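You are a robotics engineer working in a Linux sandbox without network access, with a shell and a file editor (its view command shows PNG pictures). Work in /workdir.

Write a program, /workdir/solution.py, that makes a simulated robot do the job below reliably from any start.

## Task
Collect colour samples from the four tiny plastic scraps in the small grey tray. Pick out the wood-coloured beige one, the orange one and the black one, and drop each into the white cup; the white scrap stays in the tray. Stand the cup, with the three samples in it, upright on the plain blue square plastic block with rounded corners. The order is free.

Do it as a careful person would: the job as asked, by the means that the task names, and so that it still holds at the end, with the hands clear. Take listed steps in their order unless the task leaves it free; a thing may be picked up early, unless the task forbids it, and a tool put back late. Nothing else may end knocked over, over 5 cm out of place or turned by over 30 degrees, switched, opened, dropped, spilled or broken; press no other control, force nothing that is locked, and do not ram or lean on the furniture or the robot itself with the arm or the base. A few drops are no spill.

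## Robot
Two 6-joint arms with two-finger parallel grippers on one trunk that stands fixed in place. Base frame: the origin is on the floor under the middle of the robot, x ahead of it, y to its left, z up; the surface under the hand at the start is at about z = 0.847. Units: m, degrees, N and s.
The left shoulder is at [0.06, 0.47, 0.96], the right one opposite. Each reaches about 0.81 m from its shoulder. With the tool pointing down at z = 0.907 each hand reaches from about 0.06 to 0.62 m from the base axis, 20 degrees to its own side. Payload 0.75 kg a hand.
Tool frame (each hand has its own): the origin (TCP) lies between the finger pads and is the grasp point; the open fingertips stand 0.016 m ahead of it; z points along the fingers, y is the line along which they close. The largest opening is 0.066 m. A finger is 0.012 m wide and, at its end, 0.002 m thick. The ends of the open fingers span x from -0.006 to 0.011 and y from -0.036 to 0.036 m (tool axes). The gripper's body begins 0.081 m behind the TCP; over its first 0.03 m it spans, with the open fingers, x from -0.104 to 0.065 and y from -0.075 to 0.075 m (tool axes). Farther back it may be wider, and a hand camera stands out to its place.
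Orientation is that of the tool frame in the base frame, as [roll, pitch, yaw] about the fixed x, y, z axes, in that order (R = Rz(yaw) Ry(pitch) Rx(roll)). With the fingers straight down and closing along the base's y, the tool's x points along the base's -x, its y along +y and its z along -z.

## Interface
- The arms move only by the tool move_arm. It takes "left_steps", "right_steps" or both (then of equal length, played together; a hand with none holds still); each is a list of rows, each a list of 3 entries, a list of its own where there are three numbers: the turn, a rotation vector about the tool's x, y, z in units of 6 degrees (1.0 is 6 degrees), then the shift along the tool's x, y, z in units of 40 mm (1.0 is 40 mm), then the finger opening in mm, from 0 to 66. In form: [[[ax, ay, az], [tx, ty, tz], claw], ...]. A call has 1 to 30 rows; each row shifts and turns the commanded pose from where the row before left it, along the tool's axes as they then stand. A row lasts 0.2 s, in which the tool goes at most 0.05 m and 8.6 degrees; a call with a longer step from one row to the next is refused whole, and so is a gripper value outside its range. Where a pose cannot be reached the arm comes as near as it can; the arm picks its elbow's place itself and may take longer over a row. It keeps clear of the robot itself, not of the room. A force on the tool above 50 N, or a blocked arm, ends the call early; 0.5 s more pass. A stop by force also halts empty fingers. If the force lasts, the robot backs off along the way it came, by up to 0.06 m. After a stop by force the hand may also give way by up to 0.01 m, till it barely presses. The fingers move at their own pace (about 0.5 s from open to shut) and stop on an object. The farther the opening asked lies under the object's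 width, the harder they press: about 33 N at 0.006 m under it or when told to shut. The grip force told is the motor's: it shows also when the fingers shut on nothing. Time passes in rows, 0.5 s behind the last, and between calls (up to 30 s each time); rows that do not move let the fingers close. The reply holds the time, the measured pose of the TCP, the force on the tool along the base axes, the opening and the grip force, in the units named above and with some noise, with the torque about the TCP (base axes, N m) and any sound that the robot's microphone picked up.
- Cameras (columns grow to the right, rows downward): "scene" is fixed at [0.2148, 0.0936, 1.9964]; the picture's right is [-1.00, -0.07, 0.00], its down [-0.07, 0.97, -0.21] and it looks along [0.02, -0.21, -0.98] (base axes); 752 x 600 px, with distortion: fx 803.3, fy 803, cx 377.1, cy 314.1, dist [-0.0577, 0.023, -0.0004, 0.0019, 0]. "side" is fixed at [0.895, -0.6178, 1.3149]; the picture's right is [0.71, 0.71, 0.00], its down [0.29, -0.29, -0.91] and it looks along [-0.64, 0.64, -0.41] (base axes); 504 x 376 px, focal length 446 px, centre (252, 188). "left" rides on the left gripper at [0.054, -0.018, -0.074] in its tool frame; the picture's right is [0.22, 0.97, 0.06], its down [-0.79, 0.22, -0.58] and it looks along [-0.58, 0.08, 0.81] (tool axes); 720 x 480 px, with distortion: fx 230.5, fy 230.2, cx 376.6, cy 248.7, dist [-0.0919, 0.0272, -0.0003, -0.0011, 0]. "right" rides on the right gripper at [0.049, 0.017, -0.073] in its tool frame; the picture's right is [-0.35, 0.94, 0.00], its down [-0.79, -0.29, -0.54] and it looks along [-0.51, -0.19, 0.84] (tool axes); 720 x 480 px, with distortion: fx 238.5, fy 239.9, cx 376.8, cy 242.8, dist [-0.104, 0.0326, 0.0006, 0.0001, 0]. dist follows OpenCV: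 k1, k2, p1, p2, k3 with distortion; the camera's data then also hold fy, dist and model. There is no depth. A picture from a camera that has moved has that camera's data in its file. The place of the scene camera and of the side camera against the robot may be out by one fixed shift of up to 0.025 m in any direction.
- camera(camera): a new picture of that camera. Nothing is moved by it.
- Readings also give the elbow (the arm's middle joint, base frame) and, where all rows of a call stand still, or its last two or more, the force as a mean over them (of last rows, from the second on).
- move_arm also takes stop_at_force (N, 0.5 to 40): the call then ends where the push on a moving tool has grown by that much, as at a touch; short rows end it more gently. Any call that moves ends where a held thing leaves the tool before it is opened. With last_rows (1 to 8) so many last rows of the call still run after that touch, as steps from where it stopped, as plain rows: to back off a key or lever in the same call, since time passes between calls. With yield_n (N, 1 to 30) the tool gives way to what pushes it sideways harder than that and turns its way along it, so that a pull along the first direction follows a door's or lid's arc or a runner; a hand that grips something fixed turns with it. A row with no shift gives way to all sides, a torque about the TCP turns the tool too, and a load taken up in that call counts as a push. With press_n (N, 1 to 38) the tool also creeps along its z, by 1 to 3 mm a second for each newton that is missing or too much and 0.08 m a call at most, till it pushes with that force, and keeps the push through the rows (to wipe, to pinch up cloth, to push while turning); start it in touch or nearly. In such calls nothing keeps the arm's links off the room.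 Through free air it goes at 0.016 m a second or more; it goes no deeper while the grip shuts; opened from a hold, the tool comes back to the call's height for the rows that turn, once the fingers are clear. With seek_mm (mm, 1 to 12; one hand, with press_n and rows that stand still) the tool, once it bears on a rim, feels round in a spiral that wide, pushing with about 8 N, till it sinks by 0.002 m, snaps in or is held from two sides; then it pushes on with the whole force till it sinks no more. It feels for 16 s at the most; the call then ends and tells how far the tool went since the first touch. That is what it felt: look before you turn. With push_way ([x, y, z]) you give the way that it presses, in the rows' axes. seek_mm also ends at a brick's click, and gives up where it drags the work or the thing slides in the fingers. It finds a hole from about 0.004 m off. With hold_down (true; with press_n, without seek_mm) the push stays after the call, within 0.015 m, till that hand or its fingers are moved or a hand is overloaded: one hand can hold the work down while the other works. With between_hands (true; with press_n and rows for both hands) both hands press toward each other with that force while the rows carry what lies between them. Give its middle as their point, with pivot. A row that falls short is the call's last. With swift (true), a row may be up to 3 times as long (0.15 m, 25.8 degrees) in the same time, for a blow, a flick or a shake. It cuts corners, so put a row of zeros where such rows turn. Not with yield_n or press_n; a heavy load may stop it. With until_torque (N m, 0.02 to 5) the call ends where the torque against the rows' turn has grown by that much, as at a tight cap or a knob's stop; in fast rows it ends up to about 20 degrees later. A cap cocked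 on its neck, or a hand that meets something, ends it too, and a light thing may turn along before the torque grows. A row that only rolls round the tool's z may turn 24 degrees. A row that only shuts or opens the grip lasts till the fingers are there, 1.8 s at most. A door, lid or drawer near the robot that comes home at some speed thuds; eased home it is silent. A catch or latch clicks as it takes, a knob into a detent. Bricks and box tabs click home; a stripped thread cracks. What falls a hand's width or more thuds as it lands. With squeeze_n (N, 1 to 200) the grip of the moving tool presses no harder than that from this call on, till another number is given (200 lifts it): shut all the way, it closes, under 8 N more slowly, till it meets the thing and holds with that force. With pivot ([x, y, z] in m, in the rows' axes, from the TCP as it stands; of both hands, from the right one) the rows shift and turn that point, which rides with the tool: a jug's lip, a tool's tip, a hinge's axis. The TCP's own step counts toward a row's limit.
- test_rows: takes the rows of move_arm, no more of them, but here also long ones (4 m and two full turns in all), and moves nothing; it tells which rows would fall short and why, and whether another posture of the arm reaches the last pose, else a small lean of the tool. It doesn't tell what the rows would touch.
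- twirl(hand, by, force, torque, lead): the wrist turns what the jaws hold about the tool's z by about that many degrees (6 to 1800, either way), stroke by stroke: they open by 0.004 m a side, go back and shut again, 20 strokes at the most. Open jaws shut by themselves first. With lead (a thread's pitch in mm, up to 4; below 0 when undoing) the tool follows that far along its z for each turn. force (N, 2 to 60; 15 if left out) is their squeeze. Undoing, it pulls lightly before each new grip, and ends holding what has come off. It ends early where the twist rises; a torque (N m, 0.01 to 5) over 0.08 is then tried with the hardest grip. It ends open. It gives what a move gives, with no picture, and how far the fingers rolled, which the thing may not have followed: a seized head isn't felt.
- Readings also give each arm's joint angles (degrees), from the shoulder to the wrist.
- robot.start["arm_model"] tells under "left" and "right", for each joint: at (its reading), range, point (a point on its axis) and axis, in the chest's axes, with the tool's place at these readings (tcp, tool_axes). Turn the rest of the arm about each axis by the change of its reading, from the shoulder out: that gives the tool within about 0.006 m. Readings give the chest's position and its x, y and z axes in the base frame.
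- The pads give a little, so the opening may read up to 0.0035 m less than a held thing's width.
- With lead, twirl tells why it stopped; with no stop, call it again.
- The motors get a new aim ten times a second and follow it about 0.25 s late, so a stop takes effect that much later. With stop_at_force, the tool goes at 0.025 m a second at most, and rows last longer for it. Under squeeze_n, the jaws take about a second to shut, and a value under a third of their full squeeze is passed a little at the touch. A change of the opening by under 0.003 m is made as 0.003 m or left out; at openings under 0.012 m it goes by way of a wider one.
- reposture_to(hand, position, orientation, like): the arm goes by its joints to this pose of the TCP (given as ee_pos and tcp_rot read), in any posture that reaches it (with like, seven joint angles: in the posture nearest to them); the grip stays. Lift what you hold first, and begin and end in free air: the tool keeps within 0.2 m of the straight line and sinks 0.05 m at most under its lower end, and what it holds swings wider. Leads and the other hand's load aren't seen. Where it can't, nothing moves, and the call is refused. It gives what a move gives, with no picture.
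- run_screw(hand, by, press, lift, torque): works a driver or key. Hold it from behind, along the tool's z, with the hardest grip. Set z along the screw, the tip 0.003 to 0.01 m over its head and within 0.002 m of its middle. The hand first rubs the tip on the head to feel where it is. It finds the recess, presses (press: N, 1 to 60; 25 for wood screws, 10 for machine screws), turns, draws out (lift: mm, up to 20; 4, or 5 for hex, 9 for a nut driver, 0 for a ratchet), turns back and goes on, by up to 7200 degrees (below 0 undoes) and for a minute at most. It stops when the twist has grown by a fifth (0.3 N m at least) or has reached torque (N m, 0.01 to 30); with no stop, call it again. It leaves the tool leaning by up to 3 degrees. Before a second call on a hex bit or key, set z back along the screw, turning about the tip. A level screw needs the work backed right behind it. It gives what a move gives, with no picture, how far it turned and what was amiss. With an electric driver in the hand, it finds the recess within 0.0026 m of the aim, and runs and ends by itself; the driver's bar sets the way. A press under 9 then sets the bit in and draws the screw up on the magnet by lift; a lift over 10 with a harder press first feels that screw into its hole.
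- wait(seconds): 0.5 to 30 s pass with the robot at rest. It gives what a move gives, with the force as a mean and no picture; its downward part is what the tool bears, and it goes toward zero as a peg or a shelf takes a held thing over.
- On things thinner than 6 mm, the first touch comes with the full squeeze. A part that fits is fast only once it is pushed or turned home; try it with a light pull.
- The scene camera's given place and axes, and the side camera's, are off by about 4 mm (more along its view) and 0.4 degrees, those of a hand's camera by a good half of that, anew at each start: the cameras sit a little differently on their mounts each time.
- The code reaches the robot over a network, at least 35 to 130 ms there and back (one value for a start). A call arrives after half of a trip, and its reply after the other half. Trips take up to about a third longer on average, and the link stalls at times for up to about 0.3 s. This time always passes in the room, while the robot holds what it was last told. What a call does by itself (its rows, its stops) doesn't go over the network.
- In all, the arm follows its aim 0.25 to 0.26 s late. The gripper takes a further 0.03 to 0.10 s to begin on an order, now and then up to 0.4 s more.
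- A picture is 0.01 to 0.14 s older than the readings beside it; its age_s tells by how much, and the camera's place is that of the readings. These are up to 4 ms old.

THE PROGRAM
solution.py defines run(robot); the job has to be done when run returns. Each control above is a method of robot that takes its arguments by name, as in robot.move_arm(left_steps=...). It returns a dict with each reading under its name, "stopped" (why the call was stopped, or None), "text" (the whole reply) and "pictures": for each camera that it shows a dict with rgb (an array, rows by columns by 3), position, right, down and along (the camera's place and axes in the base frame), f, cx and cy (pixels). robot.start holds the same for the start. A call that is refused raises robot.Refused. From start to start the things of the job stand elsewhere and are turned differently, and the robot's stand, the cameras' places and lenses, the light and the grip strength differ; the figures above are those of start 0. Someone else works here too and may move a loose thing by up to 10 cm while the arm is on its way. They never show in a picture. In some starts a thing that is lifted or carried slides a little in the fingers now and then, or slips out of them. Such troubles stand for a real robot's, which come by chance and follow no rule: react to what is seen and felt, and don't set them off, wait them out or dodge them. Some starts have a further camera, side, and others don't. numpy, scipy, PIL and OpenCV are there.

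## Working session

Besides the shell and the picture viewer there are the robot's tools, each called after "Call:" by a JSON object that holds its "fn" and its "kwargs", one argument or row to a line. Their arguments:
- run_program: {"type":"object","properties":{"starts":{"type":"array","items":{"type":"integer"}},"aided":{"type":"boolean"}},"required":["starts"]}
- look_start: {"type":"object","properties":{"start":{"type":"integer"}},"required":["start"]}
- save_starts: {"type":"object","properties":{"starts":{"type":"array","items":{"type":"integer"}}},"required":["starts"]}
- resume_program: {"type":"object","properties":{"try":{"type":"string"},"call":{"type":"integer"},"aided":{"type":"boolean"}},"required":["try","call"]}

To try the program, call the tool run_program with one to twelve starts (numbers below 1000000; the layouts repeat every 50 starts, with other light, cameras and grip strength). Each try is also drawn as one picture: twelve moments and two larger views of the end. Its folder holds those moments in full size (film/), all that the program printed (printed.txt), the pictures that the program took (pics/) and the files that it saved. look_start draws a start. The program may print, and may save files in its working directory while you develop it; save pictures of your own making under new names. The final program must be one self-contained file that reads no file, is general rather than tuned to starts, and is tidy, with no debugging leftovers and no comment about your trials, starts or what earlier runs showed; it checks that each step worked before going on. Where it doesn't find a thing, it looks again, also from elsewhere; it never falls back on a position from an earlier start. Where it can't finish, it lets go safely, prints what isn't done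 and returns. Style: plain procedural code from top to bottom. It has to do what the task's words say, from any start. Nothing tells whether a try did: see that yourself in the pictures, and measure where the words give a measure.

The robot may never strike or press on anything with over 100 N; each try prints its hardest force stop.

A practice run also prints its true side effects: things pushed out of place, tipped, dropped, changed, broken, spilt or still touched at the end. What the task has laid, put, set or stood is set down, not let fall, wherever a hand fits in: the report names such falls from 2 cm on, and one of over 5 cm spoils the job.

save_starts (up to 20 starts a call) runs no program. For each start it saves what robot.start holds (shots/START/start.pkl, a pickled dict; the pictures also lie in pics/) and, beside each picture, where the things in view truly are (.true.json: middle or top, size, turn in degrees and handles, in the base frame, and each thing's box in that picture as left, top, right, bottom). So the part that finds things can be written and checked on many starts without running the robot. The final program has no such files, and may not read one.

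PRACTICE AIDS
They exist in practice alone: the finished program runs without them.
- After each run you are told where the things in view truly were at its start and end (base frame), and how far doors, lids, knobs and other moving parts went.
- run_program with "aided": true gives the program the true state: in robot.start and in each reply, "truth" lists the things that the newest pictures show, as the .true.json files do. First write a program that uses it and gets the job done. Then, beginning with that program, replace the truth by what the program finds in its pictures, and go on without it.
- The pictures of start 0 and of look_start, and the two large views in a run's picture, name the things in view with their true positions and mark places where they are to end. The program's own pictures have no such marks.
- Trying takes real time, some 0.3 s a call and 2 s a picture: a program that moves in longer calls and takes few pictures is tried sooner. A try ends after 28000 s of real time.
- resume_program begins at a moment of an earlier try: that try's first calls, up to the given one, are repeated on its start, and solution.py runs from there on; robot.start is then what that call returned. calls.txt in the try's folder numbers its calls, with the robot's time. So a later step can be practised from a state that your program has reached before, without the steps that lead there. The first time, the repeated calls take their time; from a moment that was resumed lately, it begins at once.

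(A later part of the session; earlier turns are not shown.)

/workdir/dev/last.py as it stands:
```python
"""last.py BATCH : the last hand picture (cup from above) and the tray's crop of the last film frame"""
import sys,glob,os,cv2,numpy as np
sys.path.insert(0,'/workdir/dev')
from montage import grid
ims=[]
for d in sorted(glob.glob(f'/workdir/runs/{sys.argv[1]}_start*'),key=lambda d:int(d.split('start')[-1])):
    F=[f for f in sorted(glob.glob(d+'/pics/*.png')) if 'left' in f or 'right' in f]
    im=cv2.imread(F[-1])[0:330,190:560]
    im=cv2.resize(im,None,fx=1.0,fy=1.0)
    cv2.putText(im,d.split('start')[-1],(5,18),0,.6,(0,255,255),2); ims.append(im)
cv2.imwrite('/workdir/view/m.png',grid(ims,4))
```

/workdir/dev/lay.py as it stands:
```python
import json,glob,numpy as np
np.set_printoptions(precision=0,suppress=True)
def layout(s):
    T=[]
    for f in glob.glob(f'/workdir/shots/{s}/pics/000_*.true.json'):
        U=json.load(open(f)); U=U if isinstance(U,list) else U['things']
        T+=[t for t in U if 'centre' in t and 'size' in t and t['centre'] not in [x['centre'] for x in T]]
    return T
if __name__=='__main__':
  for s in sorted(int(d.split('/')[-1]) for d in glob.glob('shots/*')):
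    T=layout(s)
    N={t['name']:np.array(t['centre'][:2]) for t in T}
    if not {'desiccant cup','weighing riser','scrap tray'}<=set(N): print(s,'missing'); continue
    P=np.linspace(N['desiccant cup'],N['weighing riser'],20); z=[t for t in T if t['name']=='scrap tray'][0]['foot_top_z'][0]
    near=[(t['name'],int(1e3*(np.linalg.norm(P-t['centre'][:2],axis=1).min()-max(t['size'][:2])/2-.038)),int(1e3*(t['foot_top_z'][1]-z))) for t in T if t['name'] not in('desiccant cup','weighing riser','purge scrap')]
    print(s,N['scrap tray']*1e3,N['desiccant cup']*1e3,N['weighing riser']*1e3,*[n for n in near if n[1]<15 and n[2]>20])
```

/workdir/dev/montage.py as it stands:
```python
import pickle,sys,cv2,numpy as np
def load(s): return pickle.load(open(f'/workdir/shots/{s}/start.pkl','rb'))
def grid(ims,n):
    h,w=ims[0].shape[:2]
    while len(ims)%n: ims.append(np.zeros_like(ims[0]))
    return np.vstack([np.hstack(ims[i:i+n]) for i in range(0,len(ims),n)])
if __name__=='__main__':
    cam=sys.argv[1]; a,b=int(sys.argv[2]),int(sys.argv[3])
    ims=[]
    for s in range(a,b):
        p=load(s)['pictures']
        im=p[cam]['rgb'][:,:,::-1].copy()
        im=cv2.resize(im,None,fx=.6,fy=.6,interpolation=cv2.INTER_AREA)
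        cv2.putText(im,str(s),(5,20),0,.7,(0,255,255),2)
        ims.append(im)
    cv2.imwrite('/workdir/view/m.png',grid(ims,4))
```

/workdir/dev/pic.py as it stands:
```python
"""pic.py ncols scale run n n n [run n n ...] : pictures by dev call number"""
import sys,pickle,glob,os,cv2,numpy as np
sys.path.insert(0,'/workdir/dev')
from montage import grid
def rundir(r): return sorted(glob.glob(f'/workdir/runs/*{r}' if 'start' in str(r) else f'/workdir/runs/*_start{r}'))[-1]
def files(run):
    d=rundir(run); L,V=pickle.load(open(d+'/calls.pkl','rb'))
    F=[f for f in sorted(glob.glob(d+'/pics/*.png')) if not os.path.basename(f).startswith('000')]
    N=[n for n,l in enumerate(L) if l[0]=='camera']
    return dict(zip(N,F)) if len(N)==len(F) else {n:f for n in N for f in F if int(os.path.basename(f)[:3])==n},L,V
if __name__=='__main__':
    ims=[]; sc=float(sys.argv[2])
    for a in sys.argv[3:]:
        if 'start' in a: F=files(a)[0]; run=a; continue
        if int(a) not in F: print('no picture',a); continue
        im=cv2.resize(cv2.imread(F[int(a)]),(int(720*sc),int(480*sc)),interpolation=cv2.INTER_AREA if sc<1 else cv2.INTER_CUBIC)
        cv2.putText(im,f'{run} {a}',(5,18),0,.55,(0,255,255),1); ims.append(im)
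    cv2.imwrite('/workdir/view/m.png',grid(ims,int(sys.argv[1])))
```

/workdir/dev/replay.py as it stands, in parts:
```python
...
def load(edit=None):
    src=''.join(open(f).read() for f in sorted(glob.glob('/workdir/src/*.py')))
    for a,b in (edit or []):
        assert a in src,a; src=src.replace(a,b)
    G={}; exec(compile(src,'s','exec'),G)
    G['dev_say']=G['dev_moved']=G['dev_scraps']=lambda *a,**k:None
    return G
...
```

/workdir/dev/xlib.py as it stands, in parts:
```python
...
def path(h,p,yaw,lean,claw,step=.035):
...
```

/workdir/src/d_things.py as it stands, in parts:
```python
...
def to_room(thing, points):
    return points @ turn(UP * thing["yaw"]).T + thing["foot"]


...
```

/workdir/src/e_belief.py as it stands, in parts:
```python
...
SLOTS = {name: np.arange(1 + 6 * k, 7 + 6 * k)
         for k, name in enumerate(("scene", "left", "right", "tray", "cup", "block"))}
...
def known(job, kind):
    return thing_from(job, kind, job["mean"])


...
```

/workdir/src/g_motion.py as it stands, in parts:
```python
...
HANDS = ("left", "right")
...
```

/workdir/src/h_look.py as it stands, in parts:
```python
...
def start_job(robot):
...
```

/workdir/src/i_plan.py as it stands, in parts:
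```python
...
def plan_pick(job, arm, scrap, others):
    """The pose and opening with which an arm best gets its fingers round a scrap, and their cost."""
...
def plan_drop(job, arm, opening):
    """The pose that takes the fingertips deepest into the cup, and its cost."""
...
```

```bash
cd /workdir && python3 dev/last.py 034; cat runs/034_start46/calls.txt | cut -c1-150 | awk 'NR<45 || NR>75' | head -150
```

```text
1 3.4 s move_arm
2 7.1 s move_arm
3 7.2 s camera
4 11.8 s move_arm
5 11.9 s camera
6 17.0 s move_arm
7 17.1 s camera
8 21.9 s move_arm
9 26.2 s move_arm
10 26.3 s camera
11 27.9 s move_arm
12 28.9 s move_arm
13 29.0 s camera
14 30.7 s move_arm
15 31.7 s move_arm
16 31.9 s camera
17 33.2 s move_arm
18 34.1 s move_arm
19 34.9 s move_arm
20 36.7 s move_arm
21 38.4 s move_arm
22 42.0 s move_arm
23 42.2 s camera
24 43.6 s move_arm
25 43.7 s camera
26 45.3 s move_arm
27 46.3 s move_arm
28 47.1 s move_arm
29 48.0 s move_arm
30 48.8 s move_arm
31 49.7 s move_arm
32 51.0 s move_arm
33 54.2 s move_arm
34 54.4 s camera
35 58.2 s move_arm
36 58.4 s camera
37 63.8 s move_arm
38 63.9 s camera
39 65.0 s move_arm
40 66.0 s move_arm
41 66.1 s camera
42 67.7 s move_arm
43 68.7 s move_arm
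44 68.8 s camera
76 113.2 s move_arm
77 115.3 s move_arm
78 120.6 s move_arm
79 120.7 s camera
80 121.0 s camera
81 121.3 s camera
82 121.6 s camera
83 121.8 s camera
84 122.1 s camera
85 126.2 s move_arm
86 126.3 s camera
87 128.5 s move_arm
88 128.6 s camera
89 130.2 s move_arm
90 131.2 s move_arm
91 131.4 s camera
92 132.6 s move_arm
93 133.7 s move_arm
94 134.5 s move_arm
95 136.5 s move_arm
96 139.8 s move_arm
97 139.9 s camera
98 141.4 s move_arm
99 142.2 s move_arm
100 143.3 s move_arm
101 144.3 s move_arm
102 145.2 s move_arm
103 146.0 s move_arm
104 147.0 s move_arm
105 147.8 s move_arm
106 149.1 s move_arm
107 149.9 s move_arm
108 151.1 s move_arm
109 152.1 s move_arm
110 152.2 s camera
111 154.2 s move_arm
112 154.3 s camera
113 158.5 s move_arm
114 158.7 s camera
115 158.9 s camera
116 159.3 s camera
117 159.6 s camera
118 159.9 s camera
119 160.2 s camera
120 160.5 s camera
121 164.6 s move_arm
122 164.8 s camera
123 168.8 s move_arm
124 169.0 s camera
125 173.7 s move_arm
126 176.7 s move_arm
```

View /workdir/view/m.png

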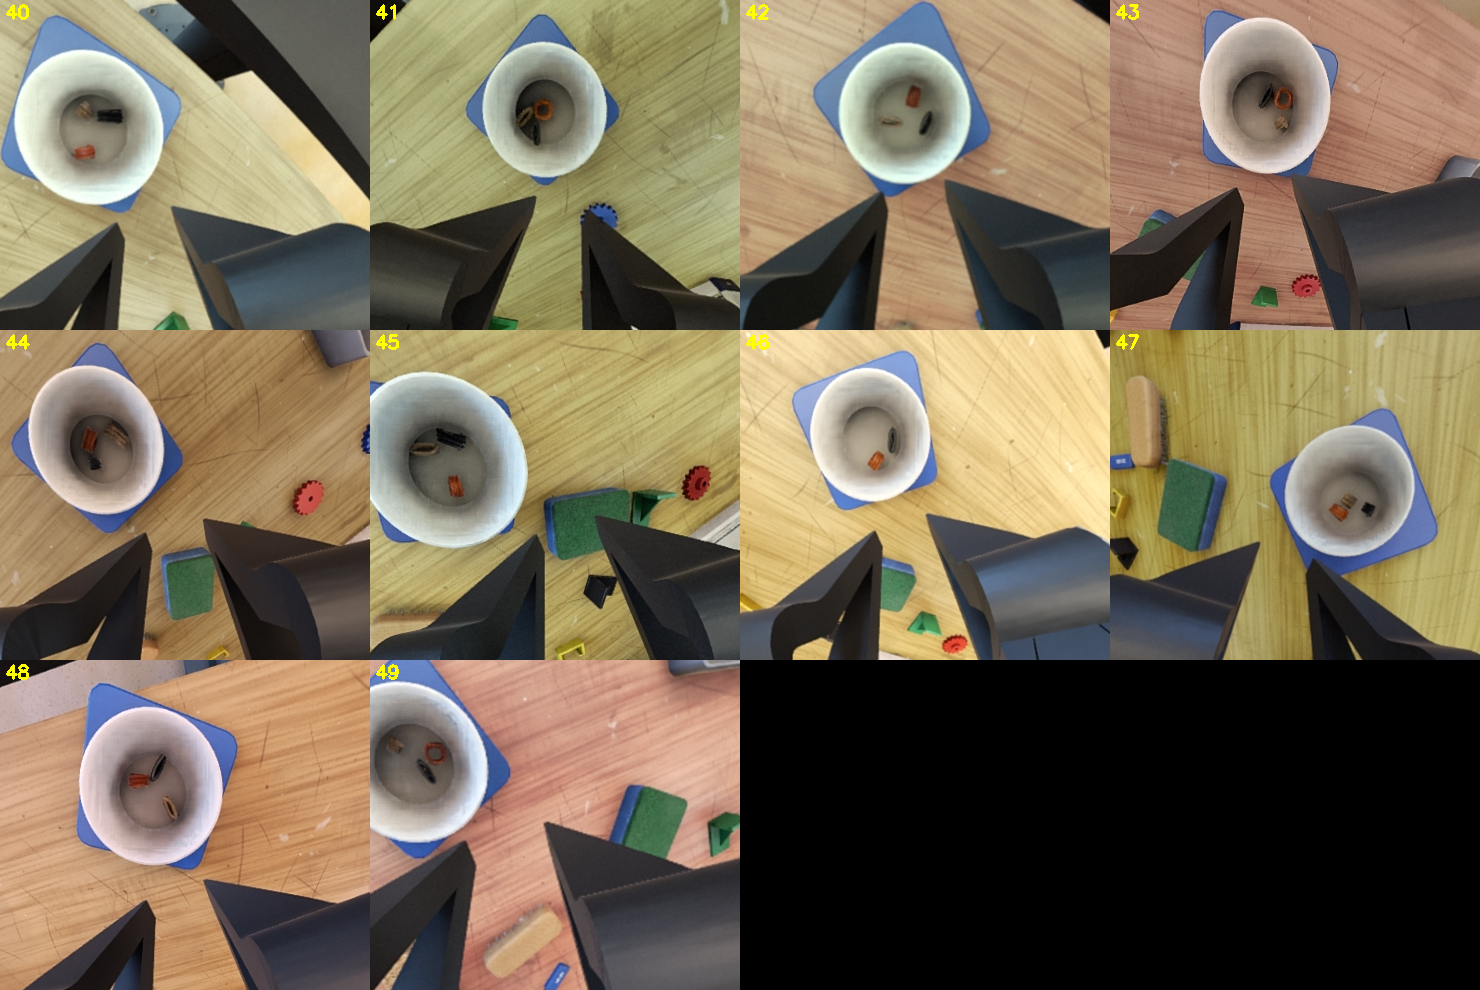

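View /workdir/runs/034_start46/film.png

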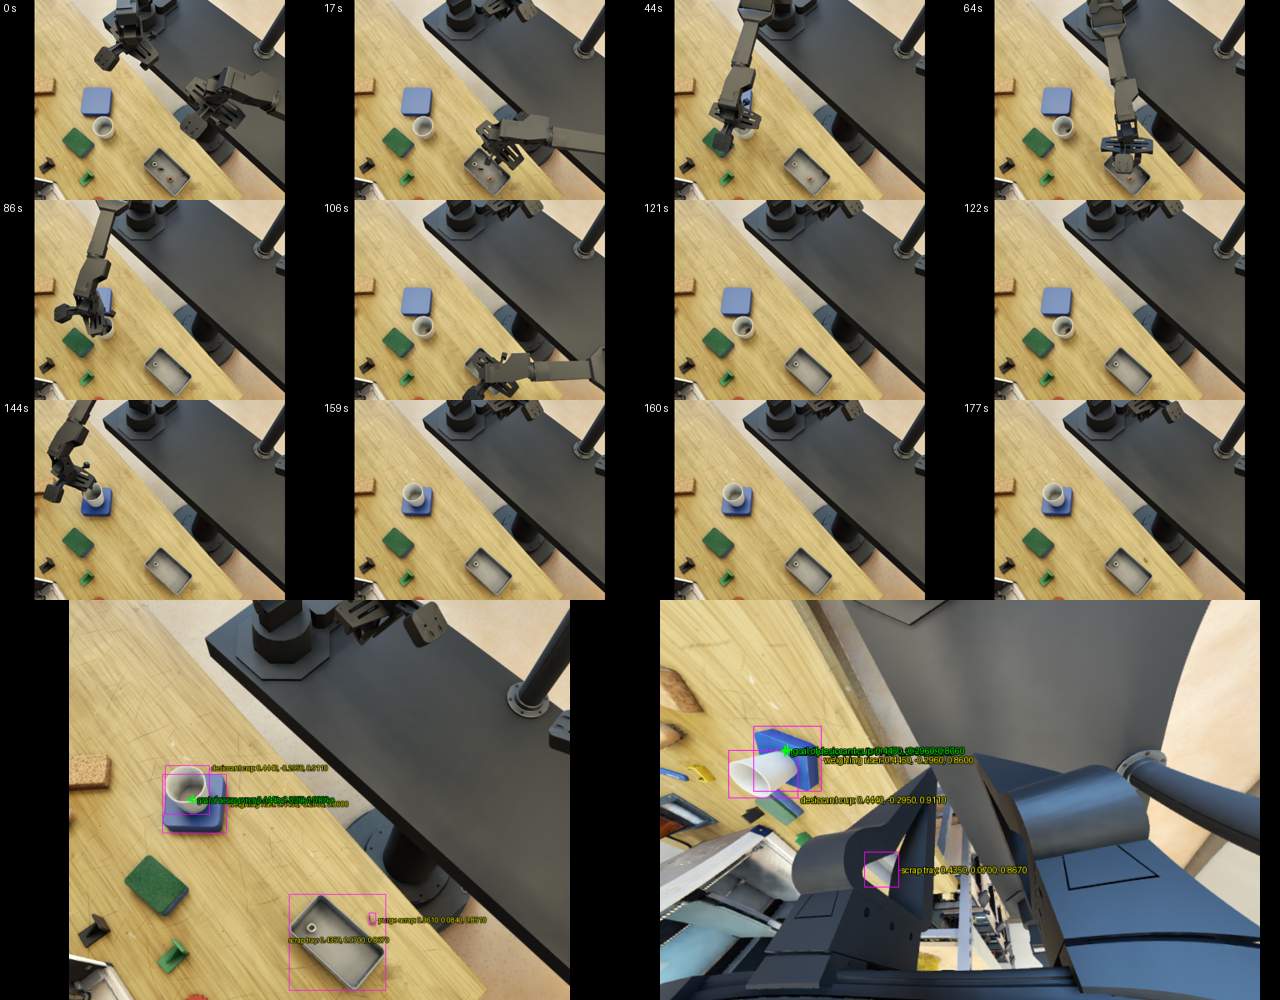

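```bash
cd /workdir && cp solution.py dev/final_v1.py && cat dev/plans2.py; cat dev/build.py; cat dev/hooks.py; ls shots | wc -l; ls shots | tr '\n' ' '; grep -n "#DEV" src/*.py | cut -c1-200; python3 dev/build.py
```

```text
import os; os.environ['OMP_NUM_THREADS']=os.environ['OPENBLAS_NUM_THREADS']='1'
from replay import *
from lay import layout
from multiprocessing import Pool
G=load(); globals().update({k:v for k,v in G.items() if k!='__name__'})
def one(s):
    rng=np.random.default_rng(s); T=layout(s); N={t['name']:t for t in T}; out=[]
    if not {'desiccant cup','weighing riser','scrap tray'}<=set(N): return []
    job=start_job(Fake('016_start13'))
    for rep in range(6):
      for moved in ('cup','block','tray'):
        for k,n in (('cup','desiccant cup'),('block','weighing riser'),('tray','scrap tray')):
            a=rng.uniform(0,6.28); job['mean'][SLOTS[k][:3]]=np.r_[N[n]['centre'][:2]+(k==moved)*rng.uniform(.05,.1)*np.array([np.cos(a),np.sin(a)]),np.radians(N[n]['yaw'])]
        if moved=='tray': c=min(plan_pick(job,job[h],known(job,'tray')['foot']+[.02,0,.01],[])['cost']+100*(plan_drop(job,job[h],.024)['cost']>45) for h in HANDS)
        else: c=min(plan_carry(job,job[h],top_of(known(job,'block')))['cost'] for h in HANDS)
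        d=min(plan_pick(job,job[h],known(job,'tray')['foot']+[.02,0,.01],[])['cost']+100*(plan_drop(job,job[h],.024)['cost']>45) for h in HANDS) if moved=='cup' else 0
        out.append((moved,c,d))
        if max(c,d)>45: print(s,moved,*[known(job,k)['foot'][:2]*1e3 for k in SHAPES],round(c),round(d),flush=True)
    return out
with Pool(2) as p: R=sum(p.map(one,range(40),1),[])
for k in SHAPES: print(k,np.mean([[r[1]>45,r[2]>45] for r in R if r[0]==k],0)*100)
import glob,sys,re
src=''.join(open(f).read() for f in sorted(glob.glob('/workdir/src/*.py')))
if 'final' in sys.argv: src=''.join(l for l in src.splitlines(True) if not l.rstrip().endswith('#DEV'))
else:
    for f in sys.argv[1:]: src+=open(f).read()
    src+=open('/workdir/dev/hooks.py').read()
compile(src,'s','exec'); open('/workdir/solution.py','w').write(src); print(len(src.splitlines()),'lines')
import dis,builtins,types
code=compile(src,'s','exec'); G={}; exec(code,G); used=set()
def walk(c):
    for i in dis.get_instructions(c):
        if i.opname in('LOAD_GLOBAL','LOAD_NAME'):
            used.add(i.argval)
            if i.argval not in G and not hasattr(builtins,i.argval): print('UNDEFINED',i.argval,'in',c.co_name)
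    for k in c.co_consts:
        if isinstance(k,types.CodeType): walk(k)
walk(code); print('unused:',[k for k in G if k not in used and k not in('run','__builtins__','__doc__')])


# ---- development hooks
import pickle, time, inspect, traceback, io
np.set_printoptions(precision=1, suppress=True, linewidth=220)
DEV = {"log": [], "out": io.StringIO(), "n": 0, "views": []}
def dev_say(*a): print(*a, file=DEV["out"])
def dev_moved(job, arm, reply):
    who = [f.function for f in inspect.stack(0)[2:5]]
    h = arm["name"]
    dev_say("%3d t%.0f %s %s" % (DEV["n"], reply["t"], h[0], "<".join(who)), np.round(true_pose(job, arm) * [1e3, 1e3, 1e3, 57.3, 57.3, 57.3] - [0, 0, 1e3 * job["mean"][0], 0, 0, 0]).astype(int).tolist(),
            "lag", (read_pose(arm) - arm["aim"])[:3] * 1e3, "F", np.round(reply[h + "_contact_force"]).astype(int).tolist(), "w%.1f g%.0f" % (arm["width"] * 1e3, reply[h + "_gripper_force"]), reply["stopped"] or "",
            *[l for l in reply["text"].split("\n") if not l.startswith(("t:", "left", "right", "chest"))])
def dev_located(job, view, kind, fits, best):
    t = thing_from(job, kind, best["mean"])
    dev_say("%3d   %s sees %s %d/%d score %.2f" % (DEV["n"], view["name"], kind, [f is best for f in fits].index(True), len(fits), best["score"]), "m%.2f v%.2f c%.0f" % tuple(best["dbg"][:3]), t["foot"] * 1e3, "%.0f" % np.degrees(t["yaw"]), t["size"] * 1e3, "err", best["mean"][SLOTS[view["name"]]] * [1e3, 1e3, 1e3, 57, 57, 57])
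def dev_scraps(job, view, found, kind="tray"):
    dev_say("%3d   scraps" % DEV["n"], " ".join("%s a%.0f (%.1f %.1f)" % (c[:3], f["area"], *(f["at"][:2] * 1e3)) for c, f in found.items()))
    v = corrected(view, job["mean"])
    DEV["views"].append(dict(n=DEV["n"], view={k: v[k] for k in v if k not in ("tone", "free")}, free=np.packbits(v["free"] > 0.5), thing=known(job, kind)))
class DevRobot:
    def __init__(s, r): s.r = r; s.start = r.start; s.Refused = r.Refused; s.keep("start", {}, r.start)
    def keep(s, name, kw, r):
        DEV["log"].append((name, kw, dict(r, pictures={c: dict(p, rgb=None) for c, p in r.get("pictures", {}).items()})))
    def __getattr__(s, name):
        def call(**kw):
            r = getattr(s.r, name)(**kw); DEV["n"] += 1; s.keep(name, kw, r); return r
        return call
plain_run = run
def run(robot):
    try: plain_run(DevRobot(robot))
    except Exception: print(traceback.format_exc()[-600:]); dev_say(traceback.format_exc())
    finally:
        pickle.dump((DEV["log"], DEV["views"]), open("calls.pkl", "wb")); open("dev.txt", "w").write(DEV["out"].getvalue())
60
0 1 10 11 118 119 12 122 127 13 14 15 16 17 18 19 2 20 21 22 23 24 25 26 27 28 29 3 30 31 32 33 34 35 36 37 38 39 4 5 52 55 57 59 6 61 63 65 67 68 69 7 72 77 79 8 81 84 89 9 src/e_belief.py:147:            "dbg": (match, visible, change @ information @ change, *np.concatenate(colours(*unpack(values)))),  #DEV
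src/e_belief.py:183:        job["dbg"] = loose  #DEV
src/e_belief.py:186:    dev_located(job, view, kind, fits, best)  #DEV
src/g_motion.py:115:        dev_moved(job, arm, reply)  #DEV
src/g_motion.py:172:        dev_say("   ease miss", miss * 1e3)  #DEV
src/h_look.py:39:    job["dbg"] = fits, values, match, model  #DEV
src/h_look.py:40:    dev_say("   hanging", values * [1e3, 1e3, 1e3, 57, 57, 57], round(match, 2))  #DEV
src/i_plan.py:77:    dev_say("  look", arm["name"], values * [57, 57, 57, 1e3, 1e3, 1e3], round(total, 1))  #DEV
src/i_plan.py:110:    dev_say("  plan", arm["name"], values * [57, 57, 57, 1e3, 1e3, 1e3], round(total, 1))  #DEV
src/i_plan.py:136:    dev_say("  free", arm["name"], values * [57, 57, 57, 1e3, 1e3], round(total, 1))  #DEV
src/i_plan.py:157:    dev_say("  drop", arm["name"], values * [57, 57, 57, 1e3, 1e3, 1e3], round(total, 1))  #DEV
src/i_plan.py:191:    dev_say("  carry", arm["name"], values * [57, 57, 1, 57], round(total, 1))  #DEV
src/j_find.py:92:    dev_scraps(job, view, found, kind)  #DEV
src/j_find.py:116:    dev_say("   stray", grid[best] * 1e3, round(spots[best], 2))  #DEV
src/k_run.py:65:        dev_say("  chose", plan["colour"], plan["arm"]["name"], round(plan["cost"], 1))  #DEV
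src/k_run.py:91:    dev_say("   patch", [(round(s["area"]), s["at"] * 1e3) for s in near])  #DEV
src/k_run.py:237:            dev_say("SETBACK", trouble)  #DEV
src/k_run.py:238:            for hand in HANDS: job[hand]["parked"] or look(job, hand)  #DEV
1424 lines
unused: ['time']
```

Call:
{"fn": "run_program", "kwargs": {
  "starts": [46],
  "aided": true
}}

```text
start 46: the program ran to its end; ended at 193 s after 139 calls; force stops 0; side effects: none; picture: runs/035_start46/film.png
truly, at the start (base frame, m): purge scrap middle [0.407, 0.104, 0.854], turned -153.0 degrees; desiccant cup middle [0.495, -0.188, 0.879], turned 169.0 degrees; purge scrap middle [0.448, 0.093, 0.854], turned -109.0 degrees; purge scrap middle [0.447, 0.047, 0.854], turned -93.0 degrees; weighing riser top [0.447, -0.296, 0.876], turned -139.0 degrees; scrap tray middle [0.44, 0.067, 0.867], turned -88.0 degrees; weighing riser middle [0.447, -0.296, 0.86], turned -135.0 degrees; purge scrap middle [0.451, 0.02, 0.854], turned -88.0 degrees; sponge middle [0.594, -0.221, 0.86]; printed bracket middle [0.651, -0.107, 0.865], turned 1.0 degrees; printed gear middle [0.644, 0.093, 0.852], turned 39.0 degrees
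truly, at the end (base frame, m): purge scrap middle [0.406, 0.104, 0.854], turned -156.0 degrees; desiccant cup middle [0.447, -0.298, 0.911], turned 149.0 degrees; purge scrap middle [0.461, -0.3, 0.887], turned 132.0 degrees; purge scrap middle [0.433, -0.297, 0.887], turned 56.0 degrees; weighing riser top [0.445, -0.296, 0.876], turned -139.0 degrees; weighing riser middle [0.445, -0.296, 0.86], turned -135.0 degrees; scrap tray middle [0.437, 0.068, 0.867], turned -86.0 degrees
truly, parts that move: dryer heat dial turns from -50 (shut) to 50 (open) degrees: -50 at the start, -50 to -50 on the way, -50 at the end
Setback: the cup is out of reach
Setback: the cup is out of reach
Setback: the cup is out of reach
Setback: the cup is out of reach
Setback: the cup is out of reach
Setback: the cup is out of reach
Setback: the cup is out of reach
Setback: the cup is out of reach
Setback: the cup is out of reach
Setback: the cup is out of reach
Setback: the cup is out of reach
Setback: the cup is out of reach
Setback: the cup is out of reach
Setback: the cup is out of reach
Not done: the beige scrap is not seen in the cup
```

```bash
cd /workdir && grep -n "plan \|drop \|chose\|free \|scraps" runs/035_start46/dev.txt | head -40; cat dev/lay.py; sed -n 1,40p dev/replay.py
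```

```text
12:  7   scraps ora a128 (25.7 -10.3) bei a146 (38.0 31.7) whi a130 (-47.7 -9.4) bla a96 (-19.1 -6.8)
13:  plan left [  0.3 -11.8   2.2   1.1   0.   27. ] 3.7
14:  plan right [13.  18.5 19.9  3.9 -1.1 23.2] 77.3
15:  plan left [-31.2   8.    1.6  -0.2  -0.3  30.4] 0.4
16:  plan right [12.1 26.2  2.3 -0.2  1.8 30.9] 6.0
17:  plan left [-6.9  0.5  0.1 -0.  -0.8 29.9] 0.2
18:  plan right [43.7 29.8  6.3 -0.5 -1.4 29.6] 14.1
19:  drop left [-30.1  57.  -25.6 -12.   11.5  10. ] 57.7
20:  drop right [ 33.9   2.   -3.4  -0.6  -2.6 -12.9] 13.6
21:  chose black right 6.0
45:  drop right [ 43.3   0.2  -6.1  -0.8  -3.4 -14.2] 13.0
64: 33   scraps ora a0 (-0.4 -0.4) bei a0 (-0.4 -0.4) whi a0 (-0.4 -0.4) bla a198 (-9.8 -16.2)
69: 35   scraps ora a157 (24.9 -10.4) bei a147 (37.5 32.5) whi a112 (-48.3 -9.4) bla a2 (64.8 35.6)
70:  plan left [  1.3 -11.5   2.6   2.   -0.2  27.7] 3.9
71:  plan right [ 9.  14.2 19.9  2.6 -0.6 29.3] 62.6
72:  plan left [-6.9  0.6  0.1  0.   0.  28.2] 0.2
73:  plan right [45.4 27.9  4.3  0.5  0.2 28.1] 7.3
74:  drop left [-29.   57.  -27.4 -12.   12.   10. ] 61.7
75:  drop right [ 27.9  -0.5   5.1  -1.6   2.9 -13.9] 13.2
76:  chose orange right 7.3
97:  drop right [ 90.5  10.6   0.4   4.3   0.3 -13.6] 13.5
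116: 59   scraps ora a104 (14.4 2.1) bei a4 (-14.0 -1.1) whi a0 (-0.2 -0.2) bla a168 (-14.5 -5.1)
121: 61   scraps ora a0 (-0.2 -0.1) bei a147 (37.9 32.1) whi a119 (-48.2 -9.8) bla a11 (-59.9 -9.0)
122:  plan left [  1.8 -11.8   2.3   0.3  -0.4  28.1] 3.8
123:  plan right [10.7 15.5 19.9  3.6 -0.7 27.8] 64.7
124:  drop left [-33.9  57.  -24.  -12.   11.9  10. ] 68.0
125:  drop right [ 47.1   0.3   0.   -1.    1.  -11.9] 14.1
126:  chose beige left 3.8
147:  drop left [-81.8  57.   27.5 -11.8 -11.7  10. ] 69.7
153:  drop left [-27.8  57.  -28.5 -12.    8.3  10. ] 68.8
158:  drop left [-27.5  57.  -28.2 -12.   12.   10. ] 65.3
163:  drop left [-82.3  57.   27.7 -12.   -7.9  10. ] 67.9
168:  drop left [-31.3  57.  -25.9 -11.2   6.5   9.8] 71.5
173:  drop left [-82.4  57.   27.8 -11.8 -12.   10. ] 65.4
178:  drop left [-81.4  57.   25.2 -11.9 -11.8  10. ] 69.0
233:113   scraps ora a110 (15.7 -2.8) bei a0 (-0.4 -0.4) whi a0 (9.7 -9.9) bla a168 (-14.1 -1.7)
238:  drop left [-88.2  57.   28.5 -11.9  -7.5  10. ] 301.1
243:  drop left [-88.7  56.9  27.9 -10.3 -11.2   9.8] 303.5
248:  drop left [-35.8  57.  -28.5 -11.7   7.9  10. ] 302.2
253:  drop left [-89.9  57.   28.   -9.   -8.2  10. ] 307.0
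import json,glob,numpy as np
np.set_printoptions(precision=0,suppress=True)
def layout(s):
    T=[]
    for f in glob.glob(f'/workdir/shots/{s}/pics/000_*.true.json'):
        U=json.load(open(f)); U=U if isinstance(U,list) else U['things']
        T+=[t for t in U if 'centre' in t and 'size' in t and t['centre'] not in [x['centre'] for x in T]]
    return T
if __name__=='__main__':
  for s in sorted(int(d.split('/')[-1]) for d in glob.glob('shots/*')):
    T=layout(s)
    N={t['name']:np.array(t['centre'][:2]) for t in T}
    if not {'desiccant cup','weighing riser','scrap tray'}<=set(N): print(s,'missing'); continue
    P=np.linspace(N['desiccant cup'],N['weighing riser'],20); z=[t for t in T if t['name']=='scrap tray'][0]['foot_top_z'][0]
    near=[(t['name'],int(1e3*(np.linalg.norm(P-t['centre'][:2],axis=1).min()-max(t['size'][:2])/2-.038)),int(1e3*(t['foot_top_z'][1]-z))) for t in T if t['name'] not in('desiccant cup','weighing riser','purge scrap')]
    print(s,N['scrap tray']*1e3,N['desiccant cup']*1e3,N['weighing riser']*1e3,*[n for n in near if n[1]<15 and n[2]>20])
"""replay the looks of a run through the current estimator"""
import sys,glob,pickle,re,os,numpy as np,cv2
sys.path.insert(0,'/workdir/dev')
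from pic import files
from montage import grid
np.set_printoptions(precision=1,suppress=True,linewidth=200)
def load(edit=None):
    src=''.join(open(f).read() for f in sorted(glob.glob('/workdir/src/*.py')))
    for a,b in (edit or []):
        assert a in src,a; src=src.replace(a,b)
    G={}; exec(compile(src,'s','exec'),G)
    G['dev_say']=G['dev_moved']=G['dev_scraps']=lambda *a,**k:None
    return G
class Fake:
    def __init__(s,run):
        s.F,s.L,_=files(run); d=os.path.dirname(next(iter(s.F.values()))); s.d=os.path.dirname(d)
        s.start=dict(s.L[0][2]); s.start['pictures']={c:dict(p,rgb=cv2.imread(f'{d}/000_{c}.png')[...,::-1]) for c,p in s.start['pictures'].items()}
    def camera(s,camera):
        r=s.L[s.n][2]; return dict(r,pictures={camera:dict(r['pictures'][camera],rgb=cv2.imread(s.F[s.n])[...,::-1])})
def replay(G,run,hi=9999):
    R=Fake(run); job=G['start_job'](R); last={}
    G['dev_located']=lambda job,view,kind,fits,best:last.update(best=best,fits=fits)
    t=open(R.d+'/dev.txt').read(); m=re.search(r'(\d+) t\d+ . grip<take_cup',t); hi=min(hi,int(m.group(1))) if m else hi
    looks={}
    for n,cam,kind in re.findall(r'^ *(\d+) +(\w+) sees (\w+)',t,re.M): looks.setdefault(int(n),(cam,[]))[1].append(kind)
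    for n,(name,kw,r) in enumerate(R.L):
        if n>hi: break
        if name=='move_arm': G['take_readings'](job,r)
        if n in looks:
            R.n=n; view=G['look'](job,looks[n][0])
            for kind in looks[n][1]:
                ok=G['locate'](job,view,kind); yield n,kind,ok,last['best'],job,view,R
if __name__=='__main__':
    G=load(); want={}; ims=[]
    for a in sys.argv[1:]:
        if 'start' in a: run=a; want[run]=[]
        else: want[run].append(int(a))
    for run in want:
        for n,kind,ok,best,job,view,R in replay(G,run,max(want[run])):
            if n in want[run]:
```

Call:
{"fn": "save_starts", "kwargs": {
  "starts": [40,41,42,43,44,45,46,47,48,49]
}}

```text
shots/40: start.pkl, pics/000_scene.true.json, pics/000_right.true.json, pics/000_left.true.json, pics/000_side.true.json
shots/41: start.pkl, pics/000_scene.true.json, pics/000_right.true.json, pics/000_left.true.json, pics/000_side.true.json
shots/42: start.pkl, pics/000_scene.true.json, pics/000_right.true.json, pics/000_left.true.json, pics/000_side.true.json
shots/43: start.pkl, pics/000_scene.true.json, pics/000_right.true.json, pics/000_left.true.json, pics/000_side.true.json
shots/44: start.pkl, pics/000_scene.true.json, pics/000_right.true.json, pics/000_left.true.json, pics/000_side.true.json
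shots/45: start.pkl, pics/000_scene.true.json, pics/000_right.true.json, pics/000_left.true.json, pics/000_side.true.json
shots/46: start.pkl, pics/000_scene.true.json, pics/000_right.true.json, pics/000_left.true.json, pics/000_side.true.json
shots/47: start.pkl, pics/000_scene.true.json, pics/000_right.true.json, pics/000_left.true.json, pics/000_side.true.json
shots/48: start.pkl, pics/000_scene.true.json, pics/000_right.true.json, pics/000_left.true.json, pics/000_side.true.json
shots/49: start.pkl, pics/000_scene.true.json, pics/000_right.true.json, pics/000_left.true.json, pics/000_side.true.json
```

```bash
cd /workdir && nproc && cat dev/shove.py && python3 dev/lay.py | awk '$1<50' | cut -c1-120; ls runs | wc -l
```

```text
2
"""which calls move the tray / cup / block"""
import sys,glob,pickle,numpy as np,re
np.set_printoptions(precision=0,suppress=True)
for d in sorted(f for a in sys.argv[1:] for f in glob.glob(f'/workdir/runs/{a}*')):
    L,V=pickle.load(open(d+'/calls.pkl','rb')); t=open(d+'/dev.txt').read()
    W={int(n):w for n,w in re.findall(r'^ *(\d+) t\d+ . (\S+)',t,re.M)}; last={}; out=[]
    for n,(name,kw,r) in enumerate(L):
        for x in r.get('truth',[]):
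            if 'centre' in x and x['name'] in('scrap tray','desiccant cup','weighing riser'):
                c=np.array(x['centre'])*1e3; k=x['name'].split()[-1]; w=W.get(n,'?')
                if k in last and np.linalg.norm(c-last[k])>2.5 and not(k=='cup' and ('carry_to' in w)): out.append('%s%d:%s %.0f%s'%(k[0],n,w.split('<')[0][:5],np.linalg.norm(c-last[k]),' tilt%d'%x['tilt'] if x['tilt']>1 else ''))
                last[k]=c
    print(d.split('/')[-1],', '.join(out))
0 missing
1 [ 354. -262.] [421. -79.] [427. 133.]
2 [436. 122.] [ 432. -134.] [ 394. -299.]
3 [311. 195.] [330.  29.] [ 430. -169.]
4 [358.  68.] [ 362. -226.] [ 489. -394.]
5 [379. 112.] [409. -44.] [ 416. -216.]
6 [385. 140.] [384. -78.] [ 340. -287.]
7 [343. 113.] [476. -78.] [ 482. -263.]
8 [463. 192.] [405. -15.] [ 343. -180.]
9 [ 365. -166.] [418.  63.] [382. 269.]
10 [391.  16.] [ 409. -246.] [ 418. -451.]
11 missing
12 missing
13 [539. 181.] [538.   4.] [ 452. -103.]
14 [419. 114.] [402. -49.] [ 307. -259.]
15 [355. 159.] [ 346. -137.] [ 347. -277.]
16 [390. 153.] [465.  -5.] [ 476. -341.]
17 [379. 126.] [475. -36.] [ 294. -269.]
18 [377. -16.] [ 421. -266.] [ 291. -476.]
19 missing
20 [391. 150.] [ 478. -109.] [ 363. -178.]
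21 [426. 152.] [461. -23.] [ 285. -176.]
22 [376.  25.] [ 324. -221.] [ 416. -388.]
23 [479. 247.] [541.  28.] [ 402. -105.]
24 [400. 115.] [501.  50.] [ 435. -179.] ('scrap tray', 6, 49)
25 [342. 130.] [474. -27.] [ 427. -256.]
26 [481. 135.] [496. -64.] [ 354. -176.]
27 missing
28 [451.  99.] [405. -50.] [ 420. -197.]
29 [ 469. -119.] [406.  37.] [367. 279.]
30 [351.  15.] [470. -77.] [ 317. -390.]
31 [435. 139.] [561. -22.] [ 499. -264.]
32 [390. 241.] [450.   5.] [ 438. -186.]
33 [389. 201.] [422.  24.] [ 340. -193.]
34 [355. 318.] [315. 141.] [ 311. -136.]
35 [ 421. -181.] [427.  56.] [377. 302.]
36 [440. 187.] [493.  67.] [ 457. -175.]
37 [453. 116.] [534. -37.] [ 489. -178.]
38 [423. 206.] [495.  54.] [ 454. -232.] ('printed bracket', -2, 41)
39 [382.  29.] [ 438. -130.] [ 333. -451.]
40 [403.  91.] [ 459. -119.] [ 342. -194.]
41 [ 446. -181.] [286.  58.] [349. 282.]
42 [363. 110.] [341. -16.] [ 355. -320.]
43 [456.  49.] [350. -79.] [ 407. -265.]
44 [445. 177.] [526.  14.] [ 443. -103.]
45 [347. 300.] [357.  17.] [ 450. -169.]
46 [440.  67.] [ 495. -188.] [ 447. -296.]
47 [458. 202.] [492.  67.] [419. -76.]
48 [375. -33.] [ 292. -311.] [ 311. -454.]
49 [355.  59.] [449.  11.] [ 379. -280.] ('scrap tray', -5, 48)
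147
```

```bash
cd /workdir && cat > dev/jumps.py <<'E'
import sys,glob,pickle,numpy as np,re,os
np.set_printoptions(precision=0,suppress=True)
N=0;S=[]
for d in sorted(glob.glob('/workdir/runs/*')):
    if not os.path.exists(d+'/calls.pkl') or not os.path.exists(d+'/dev.txt'): continue
    try: L,V=pickle.load(open(d+'/calls.pkl','rb'))
    except Exception: continue
    t=open(d+'/dev.txt').read(); N+=1
    W={int(n):w for n,w in re.findall(r'^ *(\d+) t\d+ . (\S+)',t,re.M)}; last={}; out=[]
    T=L[0][2].get('truth',[]); tr=[x for x in T if x['name']=='scrap tray' and 'centre' in x]
    if tr:
        a=np.radians(tr[0]['yaw']); R=np.array([[np.cos(a),np.sin(a)],[-np.sin(a),np.cos(a)]])
        for x in T:
            if x['name']=='purge scrap' and 'centre' in x: S.append(np.r_[R@(np.array(x['centre'][:2])-tr[0]['centre'][:2]),np.array(tr[0]['size'][:2])/2])
    for n,(name,kw,r) in enumerate(L):
        for x in r.get('truth',[]):
            if 'centre' in x and x['name'] in('scrap tray','desiccant cup','weighing riser'):
                c=np.array(x['centre'])*1e3; k=x['name'].split()[-1]; w=W.get(n,'?')
                if k in last and np.linalg.norm(c-last[k])>14 and not(k=='cup' and any(q in w for q in('carry_to','set_down','put_back'))): out.append('%s%d:%s %s'%(k,n,w[-40:],c-last[k]))
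                last[k]=c
    if out: print(d.split('/')[-1],', '.join(out[:3]))
print(N); S=np.unique(np.round(np.array(S)*1e3),axis=0); np.save('/workdir/dev/scrapspots.npy',S); print(len(S),np.percentile(S[:,:2],[0,5,50,95,100],axis=0).T, np.percentile(S[:,2:]-np.abs(S[:,:2]),[0,5,10,20],axis=0).T)
E
python3 dev/jumps.py
```

```text
007_start5 cup85:go_through<run<run [-2.  0. 46.], cup87:go_through<run<run [   5. -167.    3.]
008_start0 cup84:go_through<run<run [-1. -4. 52.], cup86:go_through<run<run [  55. -165.    7.], cup89:ease_to<run<run [ -1.   0. -16.]
008_start1 cup85:go_through<run<run [-2.  4. 54.], cup87:go_through<run<run [  6. 205.  -1.]
008_start2 cup85:go_through<run<run [-2. -1. 45.], cup87:go_through<run<run [ -34. -157.    8.], cup90:ease_to<run<run [ -1.  -4. -18.]
008_start3 cup85:go_through<run<run [-2. -1. 45.], cup87:go_through<run<run [ 104. -194.   10.], cup90:ease_to<run<run [  0.  -3. -15.]
008_start4 cup85:go_through<run<run [ 0. -1. 48.], cup87:go_through<run<run [ 127. -163.   14.], cup90:ease_to<run<run [  6.  -1. -20.]
008_start6 cup85:go_through<run<run [-1. -1. 50.], cup87:go_through<run<run [ -43. -212.    5.], cup90:ease_to<run<run [ -1.  -1. -20.]
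008_start7 cup87:go_through<run<run [-2.  0. 61.], cup89:go_through<run<run [   7. -181.   -8.], cup92:ease_to<run<run [  3.   0. -15.]
012_start2 cup77:go_through<travel<close_in [ -39. -160.   67.]
013_start10 cup77:go_through<travel<close_in [   8. -209.   66.]
013_start13 cup76:go_through<travel<close_in [ -77. -106.   74.], cup90:go_through<travel<look_towards [-19.  82.  -8.], cup92:go_through<travel<close_in [-70.  63. -71.]
013_start14 cup42:go_through<travel<close_in [ 67. -10.  83.], cup44:go_through<park<search [-388.  279.   98.], cup50:go_through<travel<look_towards [ 287. -102.  -19.]
013_start15 cup72:go_through<travel<close_in [   1. -138.   69.]
013_start17 cup74:go_through<travel<close_in [-169. -235.   75.], cup124:go_through<travel<close_in [ 0. -5. 68.], cup176:go_through<travel<close_in [-3. -2. 66.]
013_start18 cup94:go_through<travel<close_in [-125. -213.   71.]
013_start20 cup78:go_through<travel<close_in [-114.  -70.   68.]
013_start22 cup83:go_through<travel<close_in [  89. -166.   76.]
013_start27 cup75:go_through<travel<close_in [ -92. -131.   67.]
013_start4 cup174:go_through<travel<close_in [ 125. -169.   70.]
013_start7 cup62:go_through<travel<close_in [ 38. -25.  77.], cup64:go_through<park<search [-431. -110.  108.], cup66:go_through<travel<look_towards [290. 104. -24.]
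013_start9 cup81:go_through<travel<close_in [-32. 205.  73.]
017_start11 tray108:go_through<travel<look_towards [ 4. 21.  0.]
022_start102 cup160:go_through<go_through<travel [ -40. -162.   67.]
022_start107 cup155:go_through<go_through<travel [   5. -184.   65.]
022_start109 cup152:go_through<go_through<travel [-33. 207.  66.]
023_start104 cup101:go_through<go_through<travel [-4. -1. 29.], cup102:? [ -2.  -7. -28.], cup120:go_through<go_through<travel [ 134. -156.   77.]
023_start110 cup102:go_through<go_through<travel [-5. -2. 25.], cup103:? [ -1.   2. -27.], cup121:go_through<go_through<travel [  16. -200.   72.]
023_start114 cup100:go_through<go_through<travel [-2. -1. 28.], cup101:? [  3.  -6. -28.], cup119:go_through<go_through<travel [ -93. -201.   70.]
025_start115 cup106:go_through<travel<close_in [-47.  80.  -8.], cup107:? [-26.  14.  -5.], cup108:go_through<park<park_arms [-75. 100. -47.]
113
161 [[-60. -49.  -1.  47.  49.]
 [-32. -30.   4.  23.  32.]] [[10. 19. 23. 25.]
 [10. 14. 17. 21.]]
```

```bash
cd /workdir && cat > dev/plans3.py <<'E'
import os; os.environ['OMP_NUM_THREADS']=os.environ['OPENBLAS_NUM_THREADS']='1'
from replay import *
from lay import layout
from multiprocessing import Pool
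G=load(); globals().update({k:v for k,v in G.items() if k!='__name__'})
class R:
    def __init__(s,n): s.start=pickle.load(open(f'/workdir/shots/{n}/start.pkl','rb'))
def one(s):
    T=layout(s); N={t['name']:t for t in T}
    if not {'desiccant cup','scrap tray'}<=set(N): return
    job=start_job(R(s)); job['mean'][0]=N['scrap tray']['foot_top_z'][0]
    for k,n in (('cup','desiccant cup'),('block','weighing riser'),('tray','scrap tray')):
        if n in N: job['mean'][SLOTS[k][:3]]=np.r_[N[n]['centre'][:2],np.radians(N[n]['yaw'])]
        else: job['mean'][SLOTS[k][:2]]=.4,-.6
    D={h:plan_drop(job,job[h],.024)['cost'] for h in HANDS}; tray=known(job,'tray')
    txt='%2d sh %s drop L%4.0f R%4.0f '%(s,job['left']['shoulder']*1e3,D['left'],D['right'])
    if max(D.values())>30:
      for h in HANDS:
        txt+=' | '+h[0]+' '+' '.join('%4.0f'%min(999,plan_pick(job,job[h],to_room(tray,np.array([x,y,.01])),[])['cost']) for x in(-.045,0,.045) for y in(-.03,0,.03))
    return txt
with Pool(2) as p:
    for t in p.imap(one,range(50)):
        if t and '|' in t: print(t,flush=True)
E
cd dev && time python3 plans3.py
```

```text
10 sh [ 60. 470. 960.] drop L  69 R  12  | l   14    0   12    1    0    1   13    1   12 | r   13    2   12    4    0    2   22    0   15
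18 sh [ 60. 470. 960.] drop L 143 R  12  | l   19    0   12    3    0    1   13    2   12 | r   11    1   12    1    0    1   13    0   12
46 sh [ 60. 470. 960.] drop L  47 R  11  | l   13    0   12    1    0    1   13    1   12 | r   48   22   34   24    5   11   56    9   38
48 sh [ 60. 470. 960.] drop L 131 R  12  | l   25    0   15    6    1    2   15    3   12 | r   12    1   12    1    0    1   12    0   12
real	0m8.886s
user	0m15.804s
sys	0m1.201s
```

```bash
cd /workdir && python3 - <<'E'
import glob,re,numpy as np
C=[]
for f in sorted(glob.glob('runs/0[23]*/dev.txt')):
    L=open(f).read().split('\n')
    for i,l in enumerate(L):
        if l.startswith('  drop') and 'close_in' in L[i+1]: C.append((float(l.split()[-1]),f.split('/')[1],l))
C.sort(); print(len(C),np.percentile([c[0] for c in C],[10,50,90,97]))
for c in C[-8:]: print(c)
E
cat dev/x_fault.py | head -60; cat dev/ed.py
```

```text
92 [ 9.5   13.25  17.6   20.927]
(18.2, '025_start115', '  drop left [-61.8  41.3   0.1   8.5   0.3  -3.6] 18.2')
(18.9, '031_start181', '  drop left [-37.1  44.   -6.9   8.2  -5.4  -2.3] 18.9')
(19.3, '031_start181', '  drop left [-44.2  45.8   6.8   8.3   5.6  -1.4] 19.3')
(19.4, '031_start181', '  drop left [-37.3  43.3  -3.6   4.3  -2.2  -1.4] 19.4')
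(20.9, '025_start120', '  drop left [-58.1  48.6  -3.2   7.9  -1.5   0.9] 20.9')
(21.0, '025_start120', '  drop left [-56.   48.4  -0.1   4.7   1.3   1.8] 21.0')
(21.5, '025_start120', '  drop left [-58.7  47.9  -4.    2.3  -3.    3. ] 21.5')
(22.9, '025_start122', '  drop left [-69.5  56.    2.5   4.6   4.6   5.9] 22.9')


# ---- fault injection for testing the recovery paths
FAULT = {"scrap": 0, "cup": 1}
real_go_through = go_through
def go_through(job, arm, poses):
    if arm["load"] and len(poses) == 3:
        kind = "cup" if arm["load"] == "cup" else "scrap"
        if FAULT[kind] and arm["load"] != "stray scrap":
            FAULT[kind] -= 1
            if kind == "scrap":
                tray, cup = known(job, "tray"), known(job, "cup")
                rng = np.random.default_rng(int(abs(tray["foot"][0]) * 1e6) + FAULT[kind])
                while True:
                    p = poses[0] + rng.uniform(0, 1) * (poses[1] - poses[0]); p[:2] += rng.normal(0, 0.025, 2)
                    if min(edge_distance(t, to_thing(t, p[:3])) for t in (tray, cup)) > 0.012: break
                real_go_through(job, arm, [poses[0], p])
            else:
                real_go_through(job, arm, [moved_by(true_pose(job, arm), UP * 0.04)])
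            dev_say("FAULT", kind)
            job["robot"].move_arm(**{arm["name"] + "_steps": [[[0, 0, 0], [0, 0, 0], 25]]})
            job["robot"].move_arm(**{arm["name"] + "_steps": [[[0, 0, 0], [0, 0, -0.3], 25], [[0, 0, 0], [0, 0, 0], 0], [[0, 0, 0], [0, 0, 0.3], 0]]})
    real_go_through(job, arm, poses)

real_standing_pose = standing_pose
OFF = [0.024]
def standing_pose(arm, pose, target):
    off, OFF[0] = OFF[0], 0
    return real_standing_pose(arm, pose, target + [0, off, 0])
real_find_hanging_cup = find_hanging_cup
FAIL = [1]
def find_hanging_cup(job, arm, view):
    real_find_hanging_cup(job, arm, view)
    if FAIL[0]:
        FAIL[0] = 0
        raise Setback("injected")
def sub(f,*pairs):
    s=open('/workdir/src/'+f).read()
    for a,b in zip(pairs[::2],pairs[1::2]):
        assert s.count(a)==1,(f,a,s.count(a)); s=s.replace(a,b)
    open('/workdir/src/'+f,'w').write(s)
def cut(f,a,b,new=''):
    s=open('/workdir/src/'+f).read(); i=s.index(a); j=s.index(b,i) if b else len(s); open('/workdir/src/'+f,'w').write(s[:i]+new+s[j:])
```

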